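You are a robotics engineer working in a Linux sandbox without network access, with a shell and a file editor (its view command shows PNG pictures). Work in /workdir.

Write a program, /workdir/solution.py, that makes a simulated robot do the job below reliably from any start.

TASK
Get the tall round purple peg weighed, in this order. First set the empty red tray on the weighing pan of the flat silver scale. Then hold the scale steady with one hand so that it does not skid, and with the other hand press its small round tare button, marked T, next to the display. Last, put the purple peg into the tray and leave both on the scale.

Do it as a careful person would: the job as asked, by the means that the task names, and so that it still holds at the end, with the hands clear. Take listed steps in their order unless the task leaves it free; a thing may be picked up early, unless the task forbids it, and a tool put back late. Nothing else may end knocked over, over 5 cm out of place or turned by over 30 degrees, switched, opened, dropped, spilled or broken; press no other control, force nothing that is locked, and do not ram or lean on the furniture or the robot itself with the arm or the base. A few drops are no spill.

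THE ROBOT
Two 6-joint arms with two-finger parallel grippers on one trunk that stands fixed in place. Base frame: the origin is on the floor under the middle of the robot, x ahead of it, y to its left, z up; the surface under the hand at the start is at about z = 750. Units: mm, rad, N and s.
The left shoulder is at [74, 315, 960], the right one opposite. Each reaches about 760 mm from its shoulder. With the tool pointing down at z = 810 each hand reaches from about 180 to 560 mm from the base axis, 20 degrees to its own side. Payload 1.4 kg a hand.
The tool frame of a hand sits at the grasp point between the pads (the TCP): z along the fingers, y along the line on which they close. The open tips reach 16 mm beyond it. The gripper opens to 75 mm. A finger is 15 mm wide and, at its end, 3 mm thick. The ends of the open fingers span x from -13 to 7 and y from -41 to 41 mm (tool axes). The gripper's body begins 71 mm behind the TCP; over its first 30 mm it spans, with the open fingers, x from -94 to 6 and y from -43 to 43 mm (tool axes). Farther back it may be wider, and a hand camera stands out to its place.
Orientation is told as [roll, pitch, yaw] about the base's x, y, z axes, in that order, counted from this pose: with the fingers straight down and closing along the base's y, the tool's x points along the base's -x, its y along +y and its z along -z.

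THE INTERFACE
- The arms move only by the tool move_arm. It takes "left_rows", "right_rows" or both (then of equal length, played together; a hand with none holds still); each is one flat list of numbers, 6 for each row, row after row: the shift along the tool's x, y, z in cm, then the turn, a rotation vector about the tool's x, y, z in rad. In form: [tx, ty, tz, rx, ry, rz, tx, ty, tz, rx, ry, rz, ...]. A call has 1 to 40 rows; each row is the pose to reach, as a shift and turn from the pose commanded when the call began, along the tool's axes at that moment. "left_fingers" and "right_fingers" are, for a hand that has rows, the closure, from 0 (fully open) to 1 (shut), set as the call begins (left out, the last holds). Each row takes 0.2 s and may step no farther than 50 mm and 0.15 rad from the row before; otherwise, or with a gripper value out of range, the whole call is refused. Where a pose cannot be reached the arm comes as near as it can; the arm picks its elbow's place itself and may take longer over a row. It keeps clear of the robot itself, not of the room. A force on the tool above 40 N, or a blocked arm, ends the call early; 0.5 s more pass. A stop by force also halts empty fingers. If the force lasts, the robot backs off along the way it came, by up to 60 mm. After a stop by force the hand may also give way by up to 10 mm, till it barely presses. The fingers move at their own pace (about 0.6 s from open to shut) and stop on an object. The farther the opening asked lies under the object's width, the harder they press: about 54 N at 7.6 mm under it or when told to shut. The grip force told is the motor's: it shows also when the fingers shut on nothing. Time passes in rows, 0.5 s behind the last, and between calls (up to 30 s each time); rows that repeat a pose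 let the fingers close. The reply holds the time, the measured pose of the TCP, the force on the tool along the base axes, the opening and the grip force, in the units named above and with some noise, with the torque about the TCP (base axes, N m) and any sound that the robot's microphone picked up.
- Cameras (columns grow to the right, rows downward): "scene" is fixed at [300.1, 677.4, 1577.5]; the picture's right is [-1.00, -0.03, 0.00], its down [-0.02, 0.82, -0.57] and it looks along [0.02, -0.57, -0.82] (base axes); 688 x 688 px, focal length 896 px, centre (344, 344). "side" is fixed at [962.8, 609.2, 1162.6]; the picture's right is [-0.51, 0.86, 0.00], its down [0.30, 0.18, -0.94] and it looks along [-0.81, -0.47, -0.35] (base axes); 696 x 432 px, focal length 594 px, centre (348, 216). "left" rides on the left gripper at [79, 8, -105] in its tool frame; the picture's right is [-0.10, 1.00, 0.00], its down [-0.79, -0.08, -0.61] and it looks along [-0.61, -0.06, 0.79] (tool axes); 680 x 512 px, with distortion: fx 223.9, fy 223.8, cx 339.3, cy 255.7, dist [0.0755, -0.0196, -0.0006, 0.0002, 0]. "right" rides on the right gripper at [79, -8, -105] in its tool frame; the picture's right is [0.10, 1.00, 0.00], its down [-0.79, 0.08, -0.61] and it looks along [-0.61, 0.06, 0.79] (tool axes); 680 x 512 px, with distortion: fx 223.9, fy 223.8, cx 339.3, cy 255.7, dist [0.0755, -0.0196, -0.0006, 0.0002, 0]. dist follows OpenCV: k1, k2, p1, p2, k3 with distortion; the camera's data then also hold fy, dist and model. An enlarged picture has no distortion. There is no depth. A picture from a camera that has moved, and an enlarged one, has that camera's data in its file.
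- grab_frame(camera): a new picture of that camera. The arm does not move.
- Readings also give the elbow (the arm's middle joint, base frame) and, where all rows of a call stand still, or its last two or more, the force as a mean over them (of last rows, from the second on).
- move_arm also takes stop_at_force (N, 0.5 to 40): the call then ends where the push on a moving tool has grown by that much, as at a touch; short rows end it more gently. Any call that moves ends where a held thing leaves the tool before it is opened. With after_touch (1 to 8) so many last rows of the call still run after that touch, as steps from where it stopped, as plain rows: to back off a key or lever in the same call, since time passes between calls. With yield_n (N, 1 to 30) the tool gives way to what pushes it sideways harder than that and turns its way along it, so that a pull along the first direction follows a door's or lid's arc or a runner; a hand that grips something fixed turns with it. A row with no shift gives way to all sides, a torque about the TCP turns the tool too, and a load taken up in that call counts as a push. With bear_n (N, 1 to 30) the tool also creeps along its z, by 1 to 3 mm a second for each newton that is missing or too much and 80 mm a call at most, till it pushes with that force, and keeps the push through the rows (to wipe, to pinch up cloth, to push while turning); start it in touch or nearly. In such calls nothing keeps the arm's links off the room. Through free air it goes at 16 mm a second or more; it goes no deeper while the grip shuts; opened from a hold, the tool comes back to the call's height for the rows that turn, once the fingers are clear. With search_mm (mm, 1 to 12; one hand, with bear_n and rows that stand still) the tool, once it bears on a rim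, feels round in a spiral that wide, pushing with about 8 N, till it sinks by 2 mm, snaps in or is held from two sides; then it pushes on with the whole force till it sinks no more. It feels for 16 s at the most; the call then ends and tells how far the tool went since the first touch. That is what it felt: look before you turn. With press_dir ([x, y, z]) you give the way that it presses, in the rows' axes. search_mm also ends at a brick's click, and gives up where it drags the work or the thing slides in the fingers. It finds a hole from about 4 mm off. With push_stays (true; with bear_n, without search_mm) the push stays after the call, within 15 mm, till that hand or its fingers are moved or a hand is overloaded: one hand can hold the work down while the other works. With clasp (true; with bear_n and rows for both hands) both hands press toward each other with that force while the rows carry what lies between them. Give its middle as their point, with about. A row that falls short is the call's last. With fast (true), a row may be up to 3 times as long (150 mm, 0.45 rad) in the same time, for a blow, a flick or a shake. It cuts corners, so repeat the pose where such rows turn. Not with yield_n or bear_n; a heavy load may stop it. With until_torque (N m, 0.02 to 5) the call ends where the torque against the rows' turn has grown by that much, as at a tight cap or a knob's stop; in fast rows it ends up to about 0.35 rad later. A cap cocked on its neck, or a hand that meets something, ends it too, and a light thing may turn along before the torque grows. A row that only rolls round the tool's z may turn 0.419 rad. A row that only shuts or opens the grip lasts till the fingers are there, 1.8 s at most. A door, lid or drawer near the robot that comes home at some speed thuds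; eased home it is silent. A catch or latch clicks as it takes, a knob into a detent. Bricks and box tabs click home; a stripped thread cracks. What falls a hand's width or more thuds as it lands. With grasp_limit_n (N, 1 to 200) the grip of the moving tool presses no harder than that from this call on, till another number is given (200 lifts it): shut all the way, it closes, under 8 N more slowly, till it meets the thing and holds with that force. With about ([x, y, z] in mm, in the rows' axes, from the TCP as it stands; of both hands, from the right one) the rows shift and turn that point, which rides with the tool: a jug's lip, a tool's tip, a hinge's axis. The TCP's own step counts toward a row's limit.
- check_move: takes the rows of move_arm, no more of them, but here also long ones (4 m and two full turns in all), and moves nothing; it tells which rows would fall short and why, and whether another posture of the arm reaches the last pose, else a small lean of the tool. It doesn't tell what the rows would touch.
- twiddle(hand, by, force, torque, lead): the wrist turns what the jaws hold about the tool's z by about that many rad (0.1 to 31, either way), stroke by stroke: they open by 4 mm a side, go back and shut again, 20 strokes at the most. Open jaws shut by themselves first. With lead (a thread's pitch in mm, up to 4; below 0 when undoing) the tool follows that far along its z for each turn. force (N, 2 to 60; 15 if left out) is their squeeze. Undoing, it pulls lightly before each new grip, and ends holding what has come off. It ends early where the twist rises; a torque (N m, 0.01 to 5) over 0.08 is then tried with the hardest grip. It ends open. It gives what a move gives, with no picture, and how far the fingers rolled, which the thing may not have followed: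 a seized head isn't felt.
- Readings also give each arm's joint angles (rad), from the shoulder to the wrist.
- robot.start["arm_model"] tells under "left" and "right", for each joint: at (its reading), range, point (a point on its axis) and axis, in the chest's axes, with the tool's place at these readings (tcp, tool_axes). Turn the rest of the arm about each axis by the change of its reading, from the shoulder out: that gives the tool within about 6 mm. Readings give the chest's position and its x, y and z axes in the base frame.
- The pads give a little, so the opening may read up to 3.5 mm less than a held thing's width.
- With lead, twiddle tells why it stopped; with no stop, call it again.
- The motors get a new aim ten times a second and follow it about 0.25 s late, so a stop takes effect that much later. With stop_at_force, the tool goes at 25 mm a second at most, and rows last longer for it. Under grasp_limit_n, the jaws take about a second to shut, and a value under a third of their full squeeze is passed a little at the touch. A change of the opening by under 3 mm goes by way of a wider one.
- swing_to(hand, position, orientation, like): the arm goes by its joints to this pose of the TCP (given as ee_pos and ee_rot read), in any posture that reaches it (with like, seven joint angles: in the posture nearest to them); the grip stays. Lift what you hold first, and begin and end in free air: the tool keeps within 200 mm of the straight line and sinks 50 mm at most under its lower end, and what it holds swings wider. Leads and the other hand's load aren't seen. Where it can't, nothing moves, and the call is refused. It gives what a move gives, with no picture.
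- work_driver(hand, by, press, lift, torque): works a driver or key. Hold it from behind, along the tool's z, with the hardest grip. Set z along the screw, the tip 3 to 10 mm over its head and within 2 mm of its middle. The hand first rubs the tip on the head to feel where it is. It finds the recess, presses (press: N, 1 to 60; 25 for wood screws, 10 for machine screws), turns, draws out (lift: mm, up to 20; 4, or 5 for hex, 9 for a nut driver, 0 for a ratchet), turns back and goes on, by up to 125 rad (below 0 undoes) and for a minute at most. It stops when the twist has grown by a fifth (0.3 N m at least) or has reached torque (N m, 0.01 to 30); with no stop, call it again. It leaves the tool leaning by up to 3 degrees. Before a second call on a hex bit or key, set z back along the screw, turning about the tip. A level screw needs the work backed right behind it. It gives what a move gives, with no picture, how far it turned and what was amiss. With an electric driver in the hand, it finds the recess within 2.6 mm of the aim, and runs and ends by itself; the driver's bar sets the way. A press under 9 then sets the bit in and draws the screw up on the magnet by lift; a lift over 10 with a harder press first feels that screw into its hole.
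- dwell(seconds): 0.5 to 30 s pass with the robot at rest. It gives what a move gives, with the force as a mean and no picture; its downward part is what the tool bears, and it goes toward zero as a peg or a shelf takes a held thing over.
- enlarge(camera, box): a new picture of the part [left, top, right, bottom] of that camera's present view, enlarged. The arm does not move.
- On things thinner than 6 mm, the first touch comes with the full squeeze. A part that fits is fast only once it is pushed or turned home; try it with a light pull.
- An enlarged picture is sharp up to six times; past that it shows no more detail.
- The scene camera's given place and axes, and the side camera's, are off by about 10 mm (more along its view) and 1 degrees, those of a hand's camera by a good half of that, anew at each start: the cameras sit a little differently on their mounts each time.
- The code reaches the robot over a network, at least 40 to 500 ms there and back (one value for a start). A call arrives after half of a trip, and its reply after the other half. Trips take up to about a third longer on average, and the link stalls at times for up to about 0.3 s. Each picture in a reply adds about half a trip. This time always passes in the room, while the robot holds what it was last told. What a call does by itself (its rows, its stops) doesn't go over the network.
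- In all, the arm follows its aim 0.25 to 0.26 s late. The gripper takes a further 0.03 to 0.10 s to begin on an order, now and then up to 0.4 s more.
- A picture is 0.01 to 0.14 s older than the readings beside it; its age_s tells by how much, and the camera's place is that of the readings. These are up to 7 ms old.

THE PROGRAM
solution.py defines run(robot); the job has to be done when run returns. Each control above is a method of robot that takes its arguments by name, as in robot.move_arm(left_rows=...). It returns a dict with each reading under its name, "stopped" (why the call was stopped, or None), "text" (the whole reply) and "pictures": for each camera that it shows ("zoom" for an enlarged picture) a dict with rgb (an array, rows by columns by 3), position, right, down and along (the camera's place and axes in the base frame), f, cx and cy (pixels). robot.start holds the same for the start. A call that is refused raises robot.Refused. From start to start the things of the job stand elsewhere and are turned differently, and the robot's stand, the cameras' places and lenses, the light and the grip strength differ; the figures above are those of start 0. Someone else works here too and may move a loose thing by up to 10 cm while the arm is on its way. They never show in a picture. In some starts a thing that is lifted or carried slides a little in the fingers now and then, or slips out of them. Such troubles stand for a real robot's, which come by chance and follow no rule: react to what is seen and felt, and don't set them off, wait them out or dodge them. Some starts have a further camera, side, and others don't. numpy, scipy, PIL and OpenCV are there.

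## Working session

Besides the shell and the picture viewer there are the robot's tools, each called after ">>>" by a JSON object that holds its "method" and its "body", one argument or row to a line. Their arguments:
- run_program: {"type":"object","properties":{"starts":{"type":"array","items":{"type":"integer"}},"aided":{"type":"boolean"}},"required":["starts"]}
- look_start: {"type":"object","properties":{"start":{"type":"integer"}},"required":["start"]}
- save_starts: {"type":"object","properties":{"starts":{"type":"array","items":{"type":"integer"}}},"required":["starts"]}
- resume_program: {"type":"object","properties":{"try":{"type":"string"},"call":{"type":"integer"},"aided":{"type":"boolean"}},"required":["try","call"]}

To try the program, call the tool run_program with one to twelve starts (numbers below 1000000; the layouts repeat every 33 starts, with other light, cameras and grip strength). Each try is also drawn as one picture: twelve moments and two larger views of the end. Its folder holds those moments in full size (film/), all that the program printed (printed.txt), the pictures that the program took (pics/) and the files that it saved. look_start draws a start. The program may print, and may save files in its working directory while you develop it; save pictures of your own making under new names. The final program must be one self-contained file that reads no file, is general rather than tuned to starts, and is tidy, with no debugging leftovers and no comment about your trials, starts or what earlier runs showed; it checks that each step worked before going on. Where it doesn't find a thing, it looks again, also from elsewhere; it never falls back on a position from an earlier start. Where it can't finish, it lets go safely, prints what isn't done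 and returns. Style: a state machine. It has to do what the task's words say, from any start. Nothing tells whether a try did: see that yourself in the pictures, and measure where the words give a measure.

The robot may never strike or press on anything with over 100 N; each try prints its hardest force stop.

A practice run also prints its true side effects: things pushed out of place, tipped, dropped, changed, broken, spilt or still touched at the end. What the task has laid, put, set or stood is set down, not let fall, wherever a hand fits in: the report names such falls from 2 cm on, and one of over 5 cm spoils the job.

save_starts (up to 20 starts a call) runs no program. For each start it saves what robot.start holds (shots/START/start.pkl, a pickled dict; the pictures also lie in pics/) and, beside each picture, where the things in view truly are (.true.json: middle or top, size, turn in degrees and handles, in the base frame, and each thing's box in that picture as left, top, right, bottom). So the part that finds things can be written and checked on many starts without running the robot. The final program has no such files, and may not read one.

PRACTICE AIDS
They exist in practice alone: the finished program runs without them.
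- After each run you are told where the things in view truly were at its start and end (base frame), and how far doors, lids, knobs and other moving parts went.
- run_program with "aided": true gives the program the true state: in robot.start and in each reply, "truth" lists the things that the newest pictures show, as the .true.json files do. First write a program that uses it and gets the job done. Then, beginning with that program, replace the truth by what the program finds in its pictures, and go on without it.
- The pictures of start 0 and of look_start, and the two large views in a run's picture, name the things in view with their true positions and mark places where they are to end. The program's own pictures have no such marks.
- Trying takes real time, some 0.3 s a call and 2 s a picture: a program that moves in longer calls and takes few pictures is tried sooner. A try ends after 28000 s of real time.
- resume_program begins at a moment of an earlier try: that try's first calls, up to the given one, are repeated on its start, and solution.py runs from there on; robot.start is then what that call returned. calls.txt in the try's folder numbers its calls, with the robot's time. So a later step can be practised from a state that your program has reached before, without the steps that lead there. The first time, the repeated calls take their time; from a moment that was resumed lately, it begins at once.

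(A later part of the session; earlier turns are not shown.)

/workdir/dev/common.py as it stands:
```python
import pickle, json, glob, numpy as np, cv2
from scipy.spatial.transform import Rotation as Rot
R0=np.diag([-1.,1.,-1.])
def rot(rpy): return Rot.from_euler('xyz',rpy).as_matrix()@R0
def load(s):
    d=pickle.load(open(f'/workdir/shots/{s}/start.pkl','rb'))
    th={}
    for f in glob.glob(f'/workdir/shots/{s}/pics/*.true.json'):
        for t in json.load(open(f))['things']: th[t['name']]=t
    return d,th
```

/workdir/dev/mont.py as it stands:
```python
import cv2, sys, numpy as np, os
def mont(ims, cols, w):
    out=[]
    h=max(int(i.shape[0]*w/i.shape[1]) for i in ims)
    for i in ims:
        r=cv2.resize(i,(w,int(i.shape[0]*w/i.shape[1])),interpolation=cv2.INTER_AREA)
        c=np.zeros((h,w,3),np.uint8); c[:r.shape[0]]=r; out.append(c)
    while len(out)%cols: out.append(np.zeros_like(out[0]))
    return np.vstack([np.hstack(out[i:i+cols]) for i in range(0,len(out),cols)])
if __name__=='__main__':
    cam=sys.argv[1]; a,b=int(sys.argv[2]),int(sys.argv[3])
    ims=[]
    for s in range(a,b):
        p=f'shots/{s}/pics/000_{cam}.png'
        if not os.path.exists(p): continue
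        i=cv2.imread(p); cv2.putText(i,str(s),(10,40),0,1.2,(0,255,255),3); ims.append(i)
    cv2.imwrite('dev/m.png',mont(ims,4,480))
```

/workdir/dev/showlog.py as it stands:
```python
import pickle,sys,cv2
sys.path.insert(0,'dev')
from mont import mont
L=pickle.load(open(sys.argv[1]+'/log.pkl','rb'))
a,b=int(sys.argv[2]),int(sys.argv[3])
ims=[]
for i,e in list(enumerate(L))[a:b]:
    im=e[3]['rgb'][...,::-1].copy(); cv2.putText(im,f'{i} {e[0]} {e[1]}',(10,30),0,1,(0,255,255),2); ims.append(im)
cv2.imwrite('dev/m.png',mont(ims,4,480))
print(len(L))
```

View /workdir/dev/m0.png

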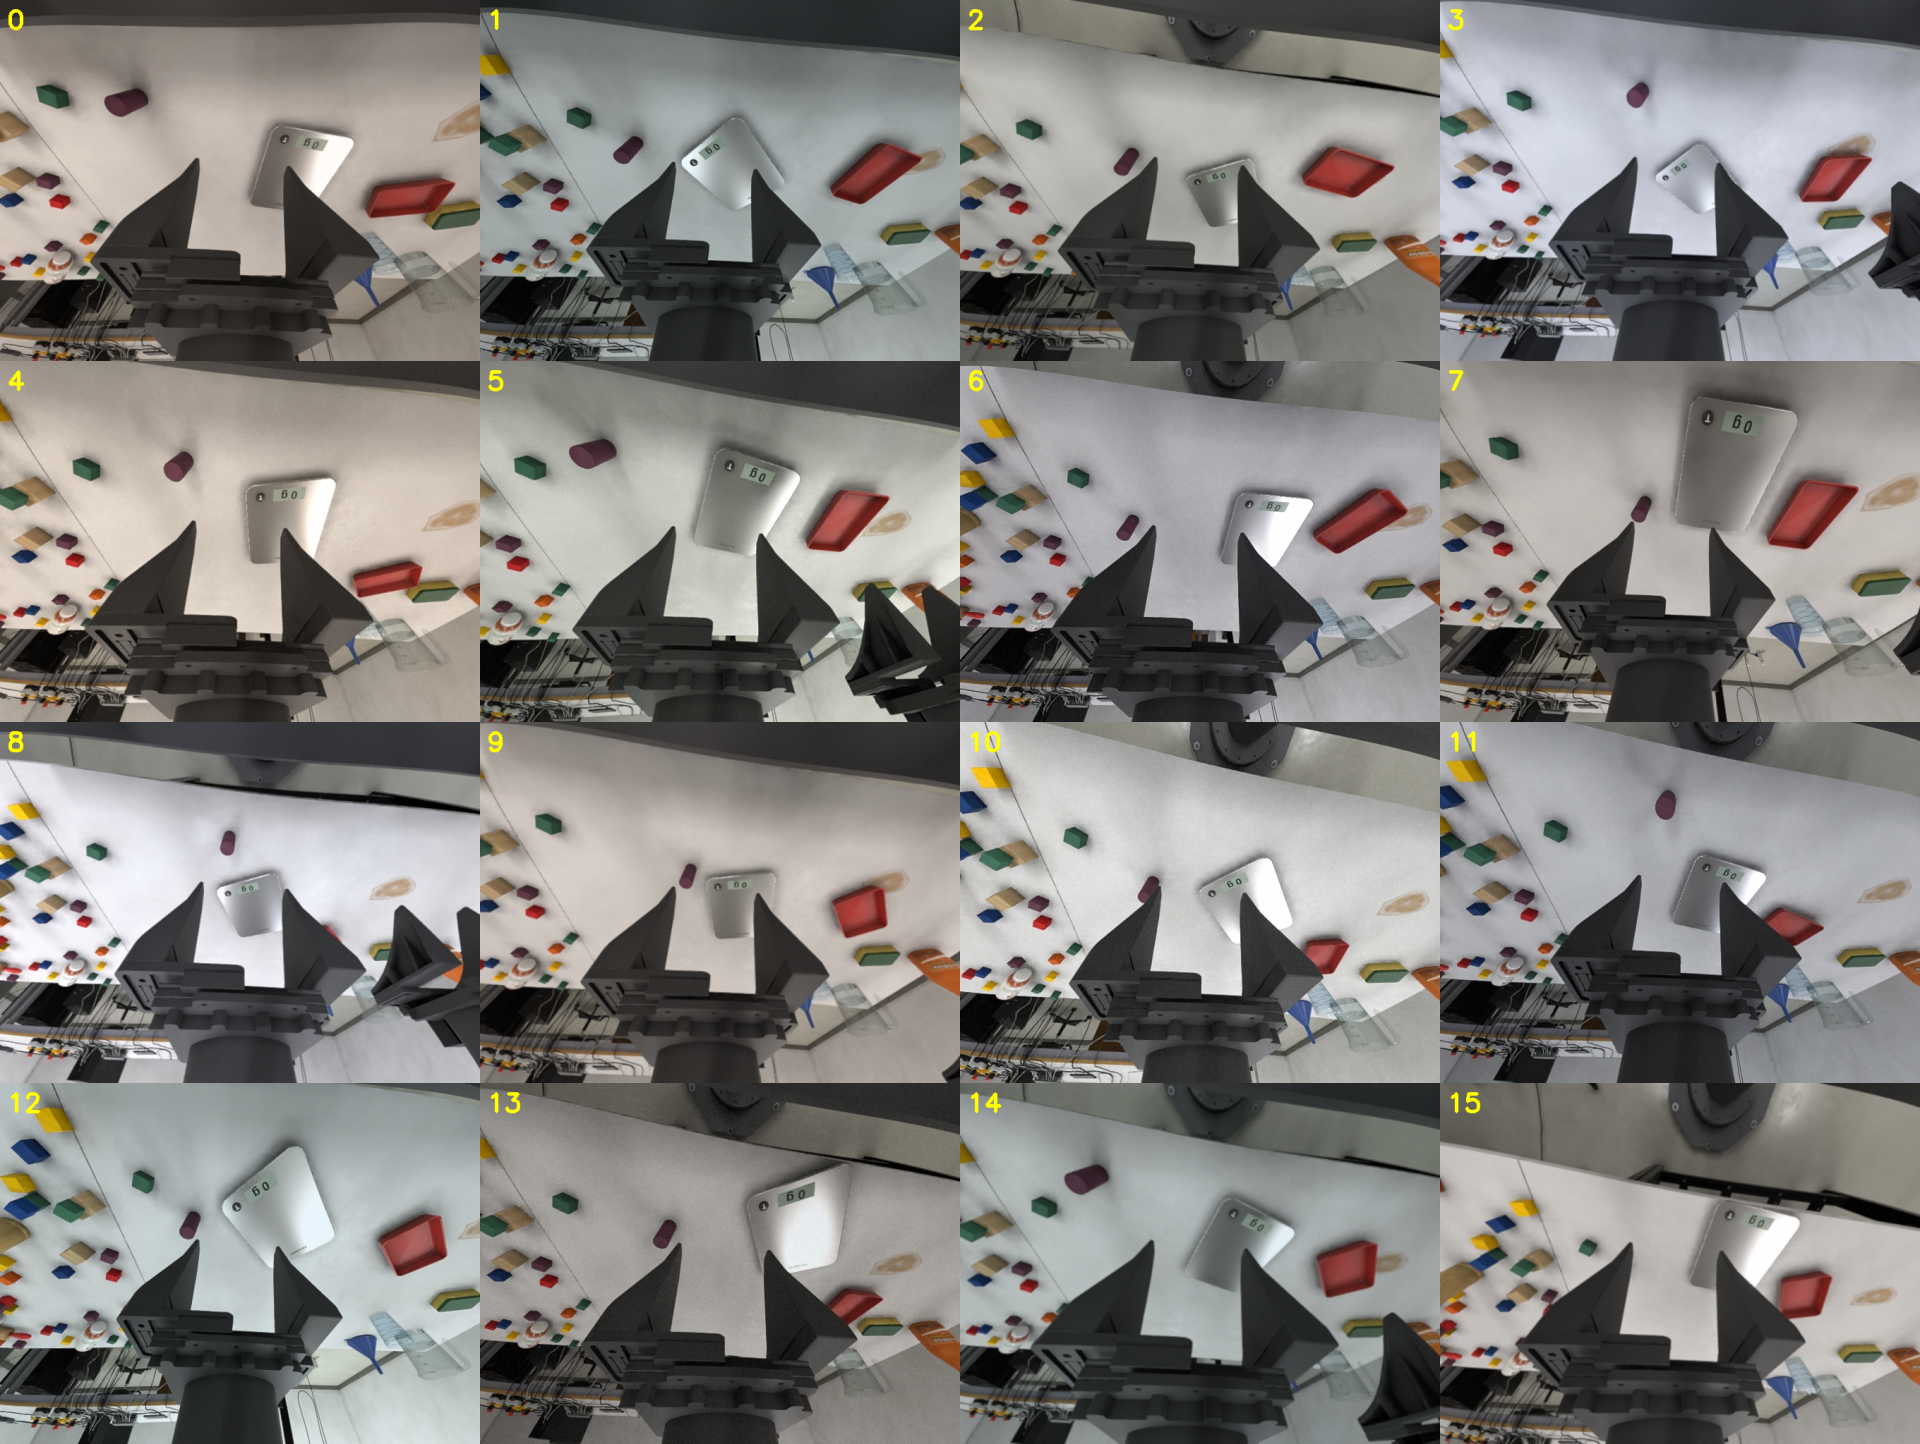

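```bash
cd /workdir/dev; cat > t2.py <<'E'
from common import *
np.set_printoptions(precision=3,suppress=True,linewidth=160)
L=pickle.load(open('../runs/004_start0/log.pkl','rb'))
print(L[29][4]['text']); print(L[21][4]['text']); print([k for k in L[21][4]])
for e in L:
    if e[1] in('left','right'):
        h=e[1]; p=e[3]; d=e[4]; R=rot(d[h+'_ee_rot'])
        print(e[0],h,R.T@(p['position']-d[h+'_ee_pos']),R.T@p['right'],R.T@p['along'],d['time'])
E
python3 t2.py
```

```text
time: 63.0
left_ee_pos: [302.9, 299.2, 902.3]
left_ee_rot: [-0.014, -0.012, 0.0]
left_force: [3.2, 0.4, 0.2]
left_moment: [0.0, -0.02, 0.05]
left_grip_width: 0.0
left_grasp_force: 39.0
left_joint angles: [-0.005, 0.094, 0.0, 2.039, 0.997, 1.557, -0.005]
left_elbow: [104.9, 300.0, 1223.0]
right_ee_pos: [412.8, 38.2, 865.8]
right_ee_rot: [0.014, -0.005, -0.152]
right_force: [-4.9, -4.1, 0.2]
right_moment: [0.04, -0.03, -0.01]
right_grip_width: 26.5
right_grasp_force: 53.4
right_joint angles: [0.695, 1.21, 0.0, 0.391, 1.529, 1.566, 0.846]
right_elbow: [265.1, -129.2, 1053.0]
right hand out of reach, approached as far as the arm can: row 17 (row 17: joint 4 at its end (1 is at the shoulder); short by 12.0 mm and 0.017 rad)
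right joints allow a turn about the tool's z of: [1.222, 0.0]
chest position: [0.1, -0.0, 959.9]
chest axes: [[1.0, 0.0, 0.0], [0.0, 1.0, 0.0], [0.0, 0.0, 1.0]]
time: 42.9
left_ee_pos: [342.6, 150.2, 783.8]
left_ee_rot: [-0.295, -0.007, -0.192]
left_force: [-0.6, 3.3, 9.4]
left_mean force: [-1.06, 3.62, 10.15]
left_still pressing with: 8
left_moment: [0.06, 0.0, -0.09]
left_grip_width: 0.0
left_grasp_force: 38.8
left_joint angles: [0.319, 0.557, 0.0, 1.979, 0.56, 1.279, 0.133]
left_elbow: [210.8, 249.9, 1183.8]
right_ee_pos: [313.9, 26.6, 784.9]
right_ee_rot: [0.291, 0.003, -0.189]
right_force: [-4.1, -5.9, 5.9]
right_mean force: [-4.09, -5.53, 4.51]
right_moment: [0.04, -0.1, -0.02]
right_grip_width: 0.0
right_grasp_force: 41.6
right_joint angles: [0.754, 0.648, 0.0, 1.822, 0.435, 1.398, 0.965]
right_elbow: [191.0, -177.0, 1170.1]
right joints allow a turn about the tool's z of: [1.047, -3.142]
chest position: [-0.1, -0.1, 959.9]
chest axes: [[1.0, 0.0, 0.0002], [0.0, 1.0, 0.0001], [-0.0002, -0.0001, 1.0]]
heard: click
['stopped', 'text', 'time', 'left_ee_pos', 'left_ee_rot', 'left_force', 'left_mean force', 'left_still pressing with', 'left_moment', 'left_grip_width', 'left_grasp_force', 'left_joint angles', 'left_elbow', 'right_ee_pos', 'right_ee_rot', 'right_force', 'right_mean force', 'right_moment', 'right_grip_width', 'right_grasp_force', 'right_joint angles', 'right_elbow', "right joints allow a turn about the tool's z of", 'chest position', 'chest axes', 'heard', 'truth', 'pictures']
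r_scale right [  78.949   -8.596 -105.3  ] [0.1   0.995 0.   ] [-0.607  0.061  0.792] 1.3
l_tray_hi left [  79.161    8.159 -105.175] [-0.094  0.996  0.   ] [-0.609 -0.058  0.791] 4.7
l_tray left [  78.831    8.528 -104.621] [-0.095  0.995  0.001] [-0.609 -0.058  0.791] 6.2
l_tray_lo left [  78.912    8.647 -104.82 ] [-0.095  0.995  0.   ] [-0.609 -0.059  0.791] 8.4
l_tray_grip left [  78.946    8.395 -104.782] [-0.095  0.995  0.   ] [-0.61  -0.059  0.79 ] 10.8
l_tray_lift left [  79.063    8.344 -104.469] [-0.095  0.995 -0.   ] [-0.61  -0.058  0.79 ] 12.8
l_over left [  79.334    8.352 -104.558] [-0.094  0.995 -0.001] [-0.61  -0.057  0.79 ] 18.3
over right [  78.748   -8.316 -105.086] [0.1   0.995 0.001] [-0.608  0.06   0.792] 18.3
l_set left [  79.058    8.607 -104.727] [-0.096  0.995  0.   ] [-0.61  -0.059  0.79 ] 20.9
set right [  78.649   -8.297 -105.087] [0.099 0.995 0.001] [-0.608  0.06   0.792] 20.9
l_after left [  78.746    8.004 -104.33 ] [-0.096  0.995  0.   ] [-0.61  -0.059  0.79 ] 25.1
l_hold_hi left [  78.327    8.047 -104.638] [-0.093  0.996  0.001] [-0.609 -0.058  0.791] 28.9
l_hold left [  78.776    7.727 -104.202] [-0.094  0.995 -0.001] [-0.61  -0.057  0.79 ] 30.5
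l_hold_lo left [  78.499    7.918 -104.716] [-0.097  0.995  0.001] [-0.609 -0.06   0.791] 32.2
l_held left [  78.794    7.763 -104.422] [-0.095  0.996  0.   ] [-0.61  -0.058  0.79 ] 35.2
r_btn right [  79.469   -7.974 -105.298] [ 0.097  0.995 -0.003] [-0.609  0.062  0.791] 37.4
r_btn right [  79.371   -7.985 -105.197] [ 0.097  0.995 -0.003] [-0.609  0.062  0.791] 37.4
r_btn_lo right [  79.129   -8.433 -105.277] [0.099 0.995 0.001] [-0.609  0.06   0.791] 40.3
r_btn_in right [  78.89    -8.486 -105.327] [ 0.099  0.995 -0.001] [-0.608  0.061  0.792] 42.9
r_btn_up right [  79.18    -8.237 -105.185] [ 0.098  0.995 -0.   ] [-0.608  0.061  0.792] 44.4
l_up right [  79.063   -8.313 -105.208] [ 0.098  0.995 -0.   ] [-0.608  0.06   0.792] 46.0
r_peg_hi right [  79.215   -8.459 -105.207] [ 0.099  0.995 -0.001] [-0.608  0.061  0.792] 50.5
r_peg right [  79.371   -8.501 -105.083] [ 0.099  0.995 -0.   ] [-0.608  0.061  0.792] 51.9
r_peg_lo right [  79.389   -9.123 -104.857] [ 0.1    0.995 -0.001] [-0.609  0.062  0.791] 54.0
r_peg_grip right [  79.228   -8.278 -104.815] [0.1   0.995 0.001] [-0.609  0.061  0.791] 56.2
r_peg_lift right [  79.393   -8.572 -105.195] [ 0.099  0.995 -0.   ] [-0.608  0.061  0.791] 58.6
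r_peg_over right [  77.893   -7.574 -107.607] [ 0.1    0.995 -0.011] [-0.617  0.071  0.784] 63.0
r_peg_set right [  78.897   -8.9   -105.3  ] [ 0.1    0.995 -0.001] [-0.608  0.062  0.791] 66.2
r_end right [  78.826   -8.862 -105.23 ] [ 0.101  0.995 -0.001] [-0.609  0.062  0.791] 70.0
r_end2 right [  79.304   -8.459 -105.167] [0.101 0.995 0.001] [-0.608  0.061  0.792] 72.2
```

```bash
cd /workdir; cat > solution.py <<'E'
import numpy as np, pickle, time
from scipy.spatial.transform import Rotation as Rot
R0=np.diag([-1.,1.,-1.])
def rot(rpy): return Rot.from_euler('xyz',rpy).as_matrix()@R0
def Rz(a): return Rot.from_euler('z',a).as_matrix()
def Rx(a): return Rot.from_euler('x',a).as_matrix()
def Ry(a): return Rot.from_euler('y',a).as_matrix()
def run(robot):
    LOG=[]
    S={'r':robot.start}
    def pic(tag,cam,box=None):
        r=robot.enlarge(camera=cam,box=box) if box else robot.grab_frame(camera=cam)
        LOG.append((tag,cam,box,list(r['pictures'].values())[0],S['r'],robot.start['truth']))
    def go(h,p,R,v=30,**k):
        r=S['r']; p0,Ra=np.array(r[h+'_ee_pos']),rot(r[h+'_ee_rot'])
        d=Ra.T@(np.array(p,float)-p0); w=Rot.from_matrix(Ra.T@R).as_rotvec()
        n=int(max(np.linalg.norm(d)/v,np.linalg.norm(w)/0.12))+1
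        rows=[float(x) for i in list(range(1,n+1))+[n,n] for x in list(d*i/n/10)+list(w*i/n)]
        S['r']=robot.move_arm(**{h+'_rows':rows},**k)
        print(h,np.round(p),S['r'][h+'_ee_pos'],[l for l in S['r']['text'].split('\n') if 'short' in l])
    T={t['name']:t for t in robot.start['truth']}
    tr,sc,pg=T['sorting tray'],T['bench scale'],T['thick peg']
    Z=np.array([0,0,1.])
    sy=np.radians(sc['yaw']); ty=np.radians((tr['yaw']+90)%180-90)
    def SP(x,y,z): return Rz(sy)@[x,y,0]+[*sc['centre'][:2],z]
    c=robot.start['pictures']['scene']
    for t,m in((sc,190),(tr,120),(pg,60)):
        d=np.array(t['centre'])-c['position']; z=d@c['along']; u=c['f']*(d@c['right'])/z+c['cx']; v=c['f']*(d@c['down'])/z+c['cy']; r=m*c['f']/z*0.8
        pic('scene '+t['name'],'scene',[int(max(0,u-r)),int(max(0,v-r)),int(min(688,u+r)),int(min(688,v+r))])
    FB=[220,170,460,350]; WB=[150,30,530,315]
    go('left',[300,450,900],R0); pic('open','left',FB); pic('open','left')
    go('left',[300,450,900],R0,left_fingers=1);go('left',[300,450,900],R0); pic('shut','left',FB)
    go('right',[330,-250,930],R0); pic('open','right',FB); pic('open','right')
    go('right',[330,-250,930],R0,right_fingers=1);go('right',[330,-250,930],R0); pic('shut','right',FB)
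    RS=Rz(sy+np.pi/2)@R0
    go('right',SP(20,-40,900),Ry(-0.3)@RS,right_fingers=0); pic('scale','right',WB)
    go('right',SP(55,-86,860),RS); pic('scale','right',WB)
    go('right',SP(55,-86,820),Rz(sy+np.pi/2)@Rx(0.3)@R0); pic('scale','right',WB)
    go('right',SP(40,-30,860),Rz(sy+np.pi/2+1)@Ry(-0.3)@R0); pic('scale','right',WB)
    go('right',np.array(pg['centre'])+110*Z,R0); pic('peg','right',WB)
    go('right',np.array(pg['centre'])+65*Z,R0); pic('peg','right',WB)
    go('right',[300,-300,920],R0)
    R=Rz(ty)@R0; g=np.array([*tr['centre'][:2],772])-48.5*R[:,1]
    go('left',g+110*Z,R,left_fingers=0); pic('tray','left',WB)
    go('left',g+55*Z,R); pic('tray','left',WB)
    go('left',g+110*Z,R)
    go('left',SP(-30,-30,880),Rz(sy)@Ry(-0.2)@R0); pic('scale','left',WB)
    go('left',SP(0,-30,830),Rz(sy)@R0); pic('scale','left',WB)
    go('left',SP(-60,-84,830),Rz(sy+np.pi/2)@Rx(-0.3)@R0); pic('scale','left',WB)
    pickle.dump(LOG,open('log.pkl','wb'))
E
```

```text
(no output)
```

>>> {"method": "run_program", "body": {
  "starts": [1,4,6,14],
  "aided": true
}}

```text
start 1: the program ran to its end; ended at 42 s after 39 calls; force stops 0; side effects: none; picture: runs/005_start1/film.png
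truly, at the start (base frame, mm): sorting tray middle [380.0, 314.0, 764.0], turned 164.0 degrees; bench scale pan top [409.0, 8.0, 768.0], turned -47.0 degrees; bench scale middle [396.0, -4.0, 759.0], turned -47.0 degrees; bench scale tare button middle [371.0, -103.0, 769.0], slid to -0.0 (shut 0.0, open 2.0); thick peg middle [341.0, -227.0, 785.0], turned -24.0 degrees; dial middle [270.0, 720.0, 798.0], turned to 0.0 degrees (shut 0.0, open 355.0); kitchen timer middle [270.0, 720.0, 767.0], turned -80.0 degrees; cube middle [296.0, -313.0, 762.0], turned -26.0 degrees; sponge middle [590.0, 560.0, 766.0]; cube middle [225.0, -411.0, 762.0], turned -82.0 degrees; small spray bottle trigger middle [560.0, 749.0, 930.0], turned to -0.0 degrees (shut 0.0, open 20.0); cube middle [345.0, -433.0, 797.0], turned -44.0 degrees; small spray bottle middle [570.0, 720.0, 862.0], turned -70.0 degrees; plain wooden block middle [345.0, -427.0, 767.0], turned -63.0 degrees
truly, at the end (base frame, mm): sorting tray middle [380.0, 314.0, 764.0], turned 164.0 degrees; bench scale pan top [409.0, 8.0, 768.0], turned -47.0 degrees; bench scale middle [396.0, -4.0, 759.0], turned -47.0 degrees; bench scale tare button middle [371.0, -103.0, 769.0], slid to -0.0 (shut 0.0, open 2.0); thick peg middle [341.0, -227.0, 785.0], turned -24.0 degrees; cube middle [296.0, -313.0, 762.0], turned -26.0 degrees; cube middle [345.0, -433.0, 797.0], turned -44.0 degrees; plain wooden block middle [345.0, -427.0, 767.0], turned -63.0 degrees; cube middle [225.0, -411.0, 762.0], turned -82.0 degrees; cube middle [266.0, -468.0, 762.0], turned -64.0 degrees; cube middle [351.0, -519.0, 787.0], turned -56.0 degrees; cube middle [316.0, -521.0, 762.0], turned -90.0 degrees; cube middle [350.0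, -520.0, 762.0], turned -60.0 degrees; plain wooden block middle [462.0, -502.0, 767.0], turned -61.0 degrees; cube middle [207.0, -562.0, 762.0], turned -105.0 degrees; wooden cylinder middle [415.0, -611.0, 868.0], turned -70.0 degrees
truly, parts that move: bench scale tare button slides from 0 (shut) to 2 (open) mm: -0 at the start, -0 to -0 on the way, -0 at the end; dial turns from 0 (shut) to 355 (open) degrees: 0 at the start, 0 to 0 on the way, 0 at the end; small spray bottle trigger turns from 0 (shut) to 20 (open) degrees: -0 at the start, -0 to -0 on the way, -0 at the end
left [300 450 900] [300.8, 449.6, 903.0] []
left [300 450 900] [299.6, 449.2, 897.4] []
left [300 450 900] [299.3, 449.6, 897.7] []
right [ 330 -250  930] [329.6, -251.1, 931.8] []
right [ 330 -250  930] [331.5, -249.6, 930.6] []
right [ 330 -250  930] [331.5, -249.5, 930.6] []
right [380. -46. 900.] [373.9, -48.6, 900.4] []
right [ 371. -103.  860.] [371.6, -99.5, 861.5] []
right [ 371. -103.  820.] [372.3, -102.7, 818.9] []
right [401. -54. 860.] [402.4, -55.7, 852.3] []
right [ 341. -227.  895.] [341.4, -225.2, 895.3] []
right [ 341. -227.  850.] [342.6, -225.9, 856.7] []
right [ 300 -300  920] [300.8, -299.1, 915.6] []
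left [367. 267. 882.] [364.0, 266.4, 884.1] []
left [367. 267. 827.] [368.9, 268.7, 829.3] []
left [367. 267. 882.] [364.1, 266.6, 874.8] []
left [354.  -3. 880.] [357.8, -3.8, 886.9] []
left [374. -24. 830.] [375.0, -21.5, 829.5] []
left [294. -17. 830.] [292.4, -16.7, 822.4] []

start 4: the program ran to its end; ended at 45 s after 39 calls; force stops 0; side effects: none; picture: runs/005_start4/film.png
truly, at the start (base frame, mm): sorting tray middle [550.0, 392.0, 764.0], turned -59.0 degrees; bench scale pan top [411.0, 68.0, 768.0], turned -81.0 degrees; bench scale middle [393.0, 65.0, 759.0], turned -81.0 degrees; bench scale tare button middle [317.0, -3.0, 769.0], slid to -0.0 (shut 0.0, open 2.0); thick peg middle [268.0, -145.0, 785.0], turned 24.0 degrees; dial middle [270.0, 720.0, 798.0], turned to 0.0 degrees (shut 0.0, open 355.0); kitchen timer middle [270.0, 720.0, 767.0], turned -80.0 degrees; cube middle [296.0, -313.0, 762.0], turned -26.0 degrees; cube middle [225.0, -410.0, 762.0], turned -82.0 degrees; cube middle [345.0, -433.0, 797.0], turned -44.0 degrees; plain wooden block middle [345.0, -427.0, 767.0], turned -63.0 degrees
truly, at the end (base frame, mm): sorting tray middle [550.0, 392.0, 764.0], turned -59.0 degrees; bench scale pan top [411.0, 68.0, 768.0], turned -81.0 degrees; bench scale middle [393.0, 65.0, 759.0], turned -81.0 degrees; bench scale tare button middle [317.0, -3.0, 769.0], slid to -0.0 (shut 0.0, open 2.0); thick peg middle [268.0, -145.0, 785.0], turned 24.0 degrees; cube middle [296.0, -313.0, 762.0], turned -26.0 degrees; cube middle [345.0, -433.0, 797.0], turned -44.0 degrees; plain wooden block middle [345.0, -427.0, 767.0], turned -63.0 degrees; cube middle [225.0, -410.0, 762.0], turned -82.0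 degrees; cube middle [267.0, -468.0, 762.0], turned -63.0 degrees; cube middle [351.0, -519.0, 787.0], turned -56.0 degrees; cube middle [316.0, -521.0, 762.0], turned -90.0 degrees; cube middle [471.0, -443.0, 762.0], turned -28.0 degrees; cube middle [350.0, -520.0, 762.0], turned -60.0 degrees; plain wooden block middle [462.0, -502.0, 767.0], turned -61.0 degrees; cube middle [207.0, -561.0, 762.0], turned -105.0 degrees
truly, parts that move: bench scale tare button slides from 0 (shut) to 2 (open) mm: -0 at the start, -0 to -0 on the way, -0 at the end; dial turns from 0 (shut) to 355 (open) degrees: 0 at the start, 0 to 0 on the way, 0 at the end; small spray bottle trigger turns from 0 (shut) to 20 (open) degrees: -0 at the start, -0 to -0 on the way, -0 at the end
left [300 450 900] [303.4, 451.3, 904.4] []
left [300 450 900] [299.5, 449.7, 899.5] []
left [300 450 900] [298.8, 449.5, 898.6] []
right [ 330 -250  930] [333.3, -248.6, 932.4] []
right [ 330 -250  930] [327.3, -249.5, 926.7] []
right [ 330 -250  930] [326.9, -249.5, 927.1] []
right [357.  39. 900.] [359.5, 36.2, 909.5] []
right [317.  -3. 860.] [319.5, -0.6, 860.3] []
right [317.  -3. 820.] [314.9, -3.8, 813.5] []
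right [370.  21. 860.] [366.7, 16.7, 857.0] []
right [ 268. -145.  895.] [271.4, -143.5, 896.9] []
right [ 268. -145.  850.] [266.8, -144.6, 853.2] []
right [ 300 -300  920] [297.4, -300.4, 915.4] []
left [508. 367. 882.] [505.9, 370.9, 886.9] []
left [508. 367. 827.] [511.3, 363.3, 829.1] []
left [508. 367. 882.] [503.6, 364.5, 866.5] []
left [359.  90. 880.] [359.1, 91.8, 880.1] []
left [363.  60. 830.] [365.6, 58.9, 836.8] []
left [301. 111. 830.] [300.4, 112.7, 825.0] []

start 6: the program ran to its end; ended at 41 s after 39 calls; force stops 0; side effects: none; picture: runs/005_start6/film.png
truly, at the start (base frame, mm): sorting tray middle [409.0, 246.0, 764.0], turned -29.0 degrees; bench scale pan top [478.0, 41.0, 768.0], turned -92.0 degrees; bench scale middle [460.0, 42.0, 759.0], turned -92.0 degrees; bench scale tare button middle [372.0, -10.0, 769.0], slid to -0.0 (shut 0.0, open 2.0); thick peg middle [441.0, -280.0, 785.0], turned -174.0 degrees; cube middle [346.0, -363.0, 762.0], turned -26.0 degrees; cube middle [275.0, -461.0, 762.0], turned -82.0 degrees; cube middle [395.0, -483.0, 797.0], turned -44.0 degrees; plain wooden block middle [395.0, -477.0, 767.0], turned -63.0 degrees
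truly, at the end (base frame, mm): sorting tray middle [409.0, 246.0, 764.0], turned -29.0 degrees; bench scale pan top [532.0, -15.0, 768.0], turned -93.0 degrees; bench scale middle [514.0, -15.0, 759.0], turned -93.0 degrees; bench scale tare button middle [426.0, -66.0, 769.0], slid to -0.0 (shut 0.0, open 2.0); thick peg middle [441.0, -280.0, 785.0], turned -174.0 degrees; cube middle [346.0, -363.0, 762.0], turned -26.0 degrees; cube middle [275.0, -461.0, 762.0], turned -82.0 degrees; cube middle [395.0, -483.0, 797.0], turned -44.0 degrees; plain wooden block middle [395.0, -477.0, 767.0], turned -63.0 degrees; cube middle [316.0, -518.0, 762.0], turned -64.0 degrees; cube middle [401.0, -569.0, 787.0], turned -56.0 degrees; cube middle [366.0, -571.0, 762.0], turned -90.0 degrees; cube middle [400.0, -570.0, 762.0], turned -60.0 degrees; cube middle [257.0, -612.0, 762.0], turned -105.0 degrees; plain wooden block middle [512.0, -552.0, 767.0], turned -61.0 degrees; wooden cylinder middle [465.0, -661.0, 868.0], turned -70.0 degrees
truly, parts that move: bench scale tare button slides from 0 (shut) to 2 (open) mm: -0 at the start, -0 to -0 on the way, -0 at the end; dial turns from 0 (shut) to 355 (open) degrees: 0 at the start, 0 to 0 on the way, 0 at the end; small spray bottle trigger turns from 0 (shut) to 20 (open) degrees: -0 at the start, -0 to -0 on the way, -0 at the end
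left [300 450 900] [297.9, 448.2, 900.5] []
left [300 450 900] [301.0, 449.2, 899.5] []
left [300 450 900] [299.9, 450.7, 899.8] []
right [ 330 -250  930] [330.0, -251.1, 928.6] []
right [ 330 -250  930] [329.6, -249.6, 929.0] []
right [ 330 -250  930] [329.4, -249.7, 929.1] []
right [419.  23. 900.] [421.3, 23.1, 909.0] []
right [372. -10. 860.] [374.9, -7.5, 862.3] []
right [372. -10. 820.] [368.1, -11.5, 811.8] []
right [429.   3. 860.] [428.9, 1.2, 865.6] []
right [ 441. -280.  895.] [442.6, -277.7, 897.1] []
right [ 441. -280.  850.] [442.8, -279.7, 851.6] []
right [ 300 -300  920] [300.7, -298.6, 915.6] []
left [385. 204. 882.] [385.7, 204.7, 884.2] []
left [385. 204. 827.] [387.4, 203.4, 829.2] []
left [385. 204. 882.] [382.6, 203.8, 875.0] []
left [431.  73. 880.] [433.4, 74.6, 885.1] []
left [430.  43. 830.] [429.6, 42.1, 831.8] []
left [378. 105. 830.] [376.9, 105.1, 821.9] []

start 14: the program ran to its end; ended at 44 s after 39 calls; force stops 0; side effects: none; picture: runs/005_start14/film.png
truly, at the start (base frame, mm): sorting tray middle [415.0, 334.0, 764.0], turned 38.0 degrees; bench scale pan top [421.0, 58.0, 768.0], turned -108.0 degrees; bench scale middle [404.0, 64.0, 759.0], turned -108.0 degrees; bench scale tare button middle [305.0, 39.0, 769.0], slid to -0.0 (shut 0.0, open 2.0); thick peg middle [276.0, -202.0, 785.0], turned -156.0 degrees; cube middle [346.0, -313.0, 762.0], turned -26.0 degrees; cube middle [275.0, -411.0, 762.0], turned -82.0 degrees
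truly, at the end (base frame, mm): sorting tray middle [343.0, 383.0, 764.0], turned 38.0 degrees; bench scale pan top [421.0, 58.0, 768.0], turned -108.0 degrees; bench scale middle [404.0, 64.0, 759.0], turned -108.0 degrees; bench scale tare button middle [305.0, 39.0, 769.0], slid to -0.0 (shut 0.0, open 2.0); thick peg middle [276.0, -202.0, 785.0], turned -156.0 degrees; cube middle [346.0, -313.0, 762.0], turned -26.0 degrees; cube middle [275.0, -411.0, 762.0], turned -82.0 degrees; cube middle [395.0, -433.0, 797.0], turned -44.0 degrees; plain wooden block middle [395.0, -427.0, 767.0], turned -63.0 degrees; cube middle [316.0, -468.0, 762.0], turned -64.0 degrees; cube middle [401.0, -519.0, 787.0], turned -56.0 degrees; cube middle [366.0, -521.0, 762.0], turned -90.0 degrees; cube middle [400.0, -520.0, 762.0], turned -60.0 degrees; cube middle [257.0, -562.0, 762.0], turned -105.0 degrees; plain wooden block middle [512.0, -502.0, 767.0], turned -61.0 degrees; wooden cylinder middle [465.0, -611.0, 868.0], turned -70.0 degrees
truly, parts that move: bench scale tare button slides from 0 (shut) to 2 (open) mm: -0 at the start, -0 to -0 on the way, -0 at the end; dial turns from 0 (shut) to 355 (open) degrees: 0 at the start, 0 to 0 on the way, 0 at the end; small spray bottle trigger turns from 0 (shut) to 20 (open) degrees: -0 at the start, -0 to -0 on the way, -0 at the end
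left [300 450 900] [295.9, 450.3, 900.4] []
left [300 450 900] [300.4, 450.1, 899.5] []
left [300 450 900] [301.2, 450.0, 899.1] []
right [ 330 -250  930] [329.5, -248.9, 929.0] []
right [ 330 -250  930] [329.0, -249.4, 929.1] []
right [ 330 -250  930] [328.9, -249.9, 929.5] []
right [360.  57. 900.] [358.9, 53.8, 906.3] []
right [305.  38. 860.] [307.5, 41.0, 860.2] []
right [305.  38. 820.] [304.7, 37.7, 813.1] []
right [363.  35. 860.] [363.2, 32.9, 865.4] []
right [ 276. -202.  895.] [280.5, -200.8, 893.9] []
right [ 276. -202.  850.] [274.8, -202.0, 853.2] []
right [ 300 -300  920] [296.7, -301.5, 912.8] []
left [445. 296. 882.] [445.7, 297.5, 883.1] []
left [445. 296. 827.] [448.1, 294.9, 830.4] []
left [445. 296. 882.] [441.0, 294.5, 871.1] []
left [385. 102. 880.] [389.2, 102.4, 880.7] []
left [375.  73. 830.] [372.8, 73.2, 835.9] []
left [343. 147. 830.] [343.5, 146.5, 825.5] []
```

```bash
cd /workdir; python3 dev/showlog.py runs/005_start4 0 20
```

```text
20
```

View /workdir/dev/m.png

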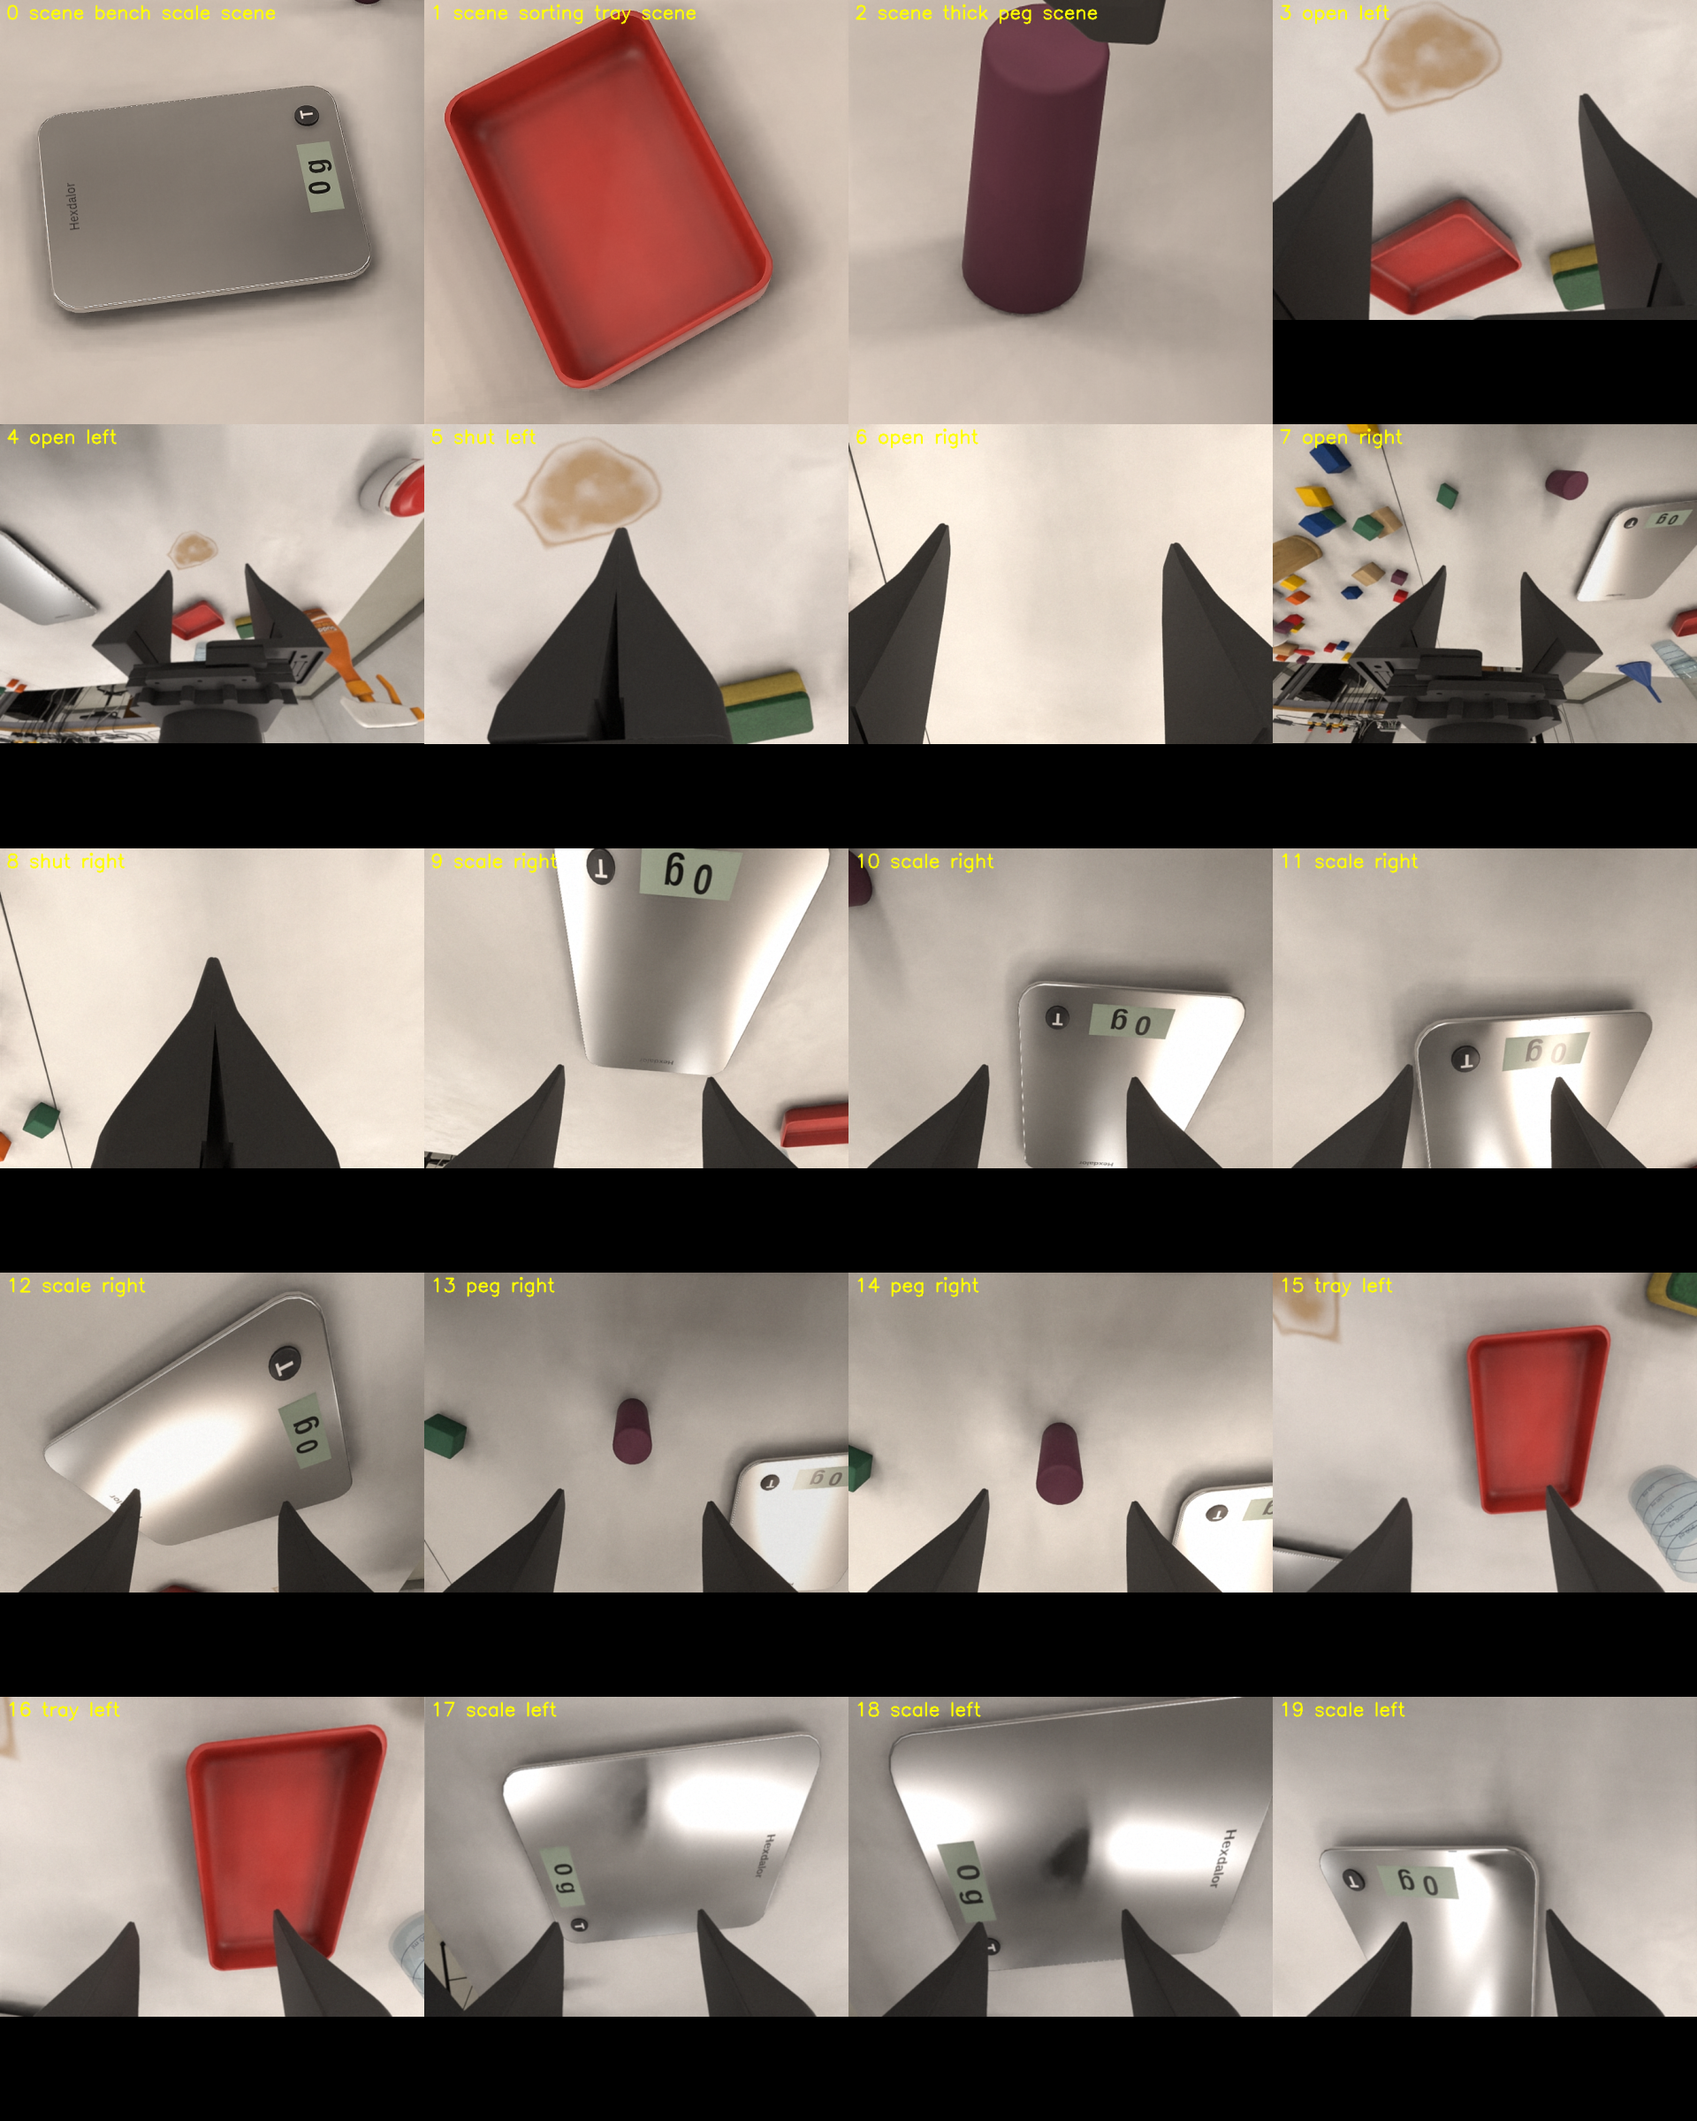

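```bash
cd /workdir/dev; cat > t3.py <<'E'
from common import *
np.set_printoptions(precision=2,suppress=True,linewidth=160)
def rect(p,c,yaw,z,hw,hh,k):
    xs=np.arange(-hw*k,hw*k+1)/k; ys=np.arange(hh*k,-hh*k-1,-1)/k
    X,Y=np.meshgrid(xs,ys); a=np.radians(yaw)
    P=np.stack([c[0]+X*np.cos(a)-Y*np.sin(a),c[1]+X*np.sin(a)+Y*np.cos(a),0*X+z],-1)-p['position']
    d=P@p['along']; u=p['f']*(P@p['right'])/d+p['cx']; v=p['f']*(P@p['down'])/d+p['cy']
    return cv2.remap(p['rgb'],u.astype('f4'),v.astype('f4'),cv2.INTER_CUBIC)[...,::-1]
out=[];o2=[]
for s in (1,4,14):
    L=pickle.load(open(f'../runs/005_start{s}/log.pkl','rb'))
    T={t['name']:t for t in L[0][5]}
    sc=T['bench scale']; out.append(rect(L[0][3],sc['centre'],sc['yaw'],768,110,135,3))
    tr=T['sorting tray']; o2.append(rect(L[1][3],tr['centre'],tr['yaw'],778,110,80,3))
cv2.imwrite('m.png',np.vstack([np.hstack(out),np.hstack(o2)]))
E
python3 t3.py
```

```text
(no output)
```

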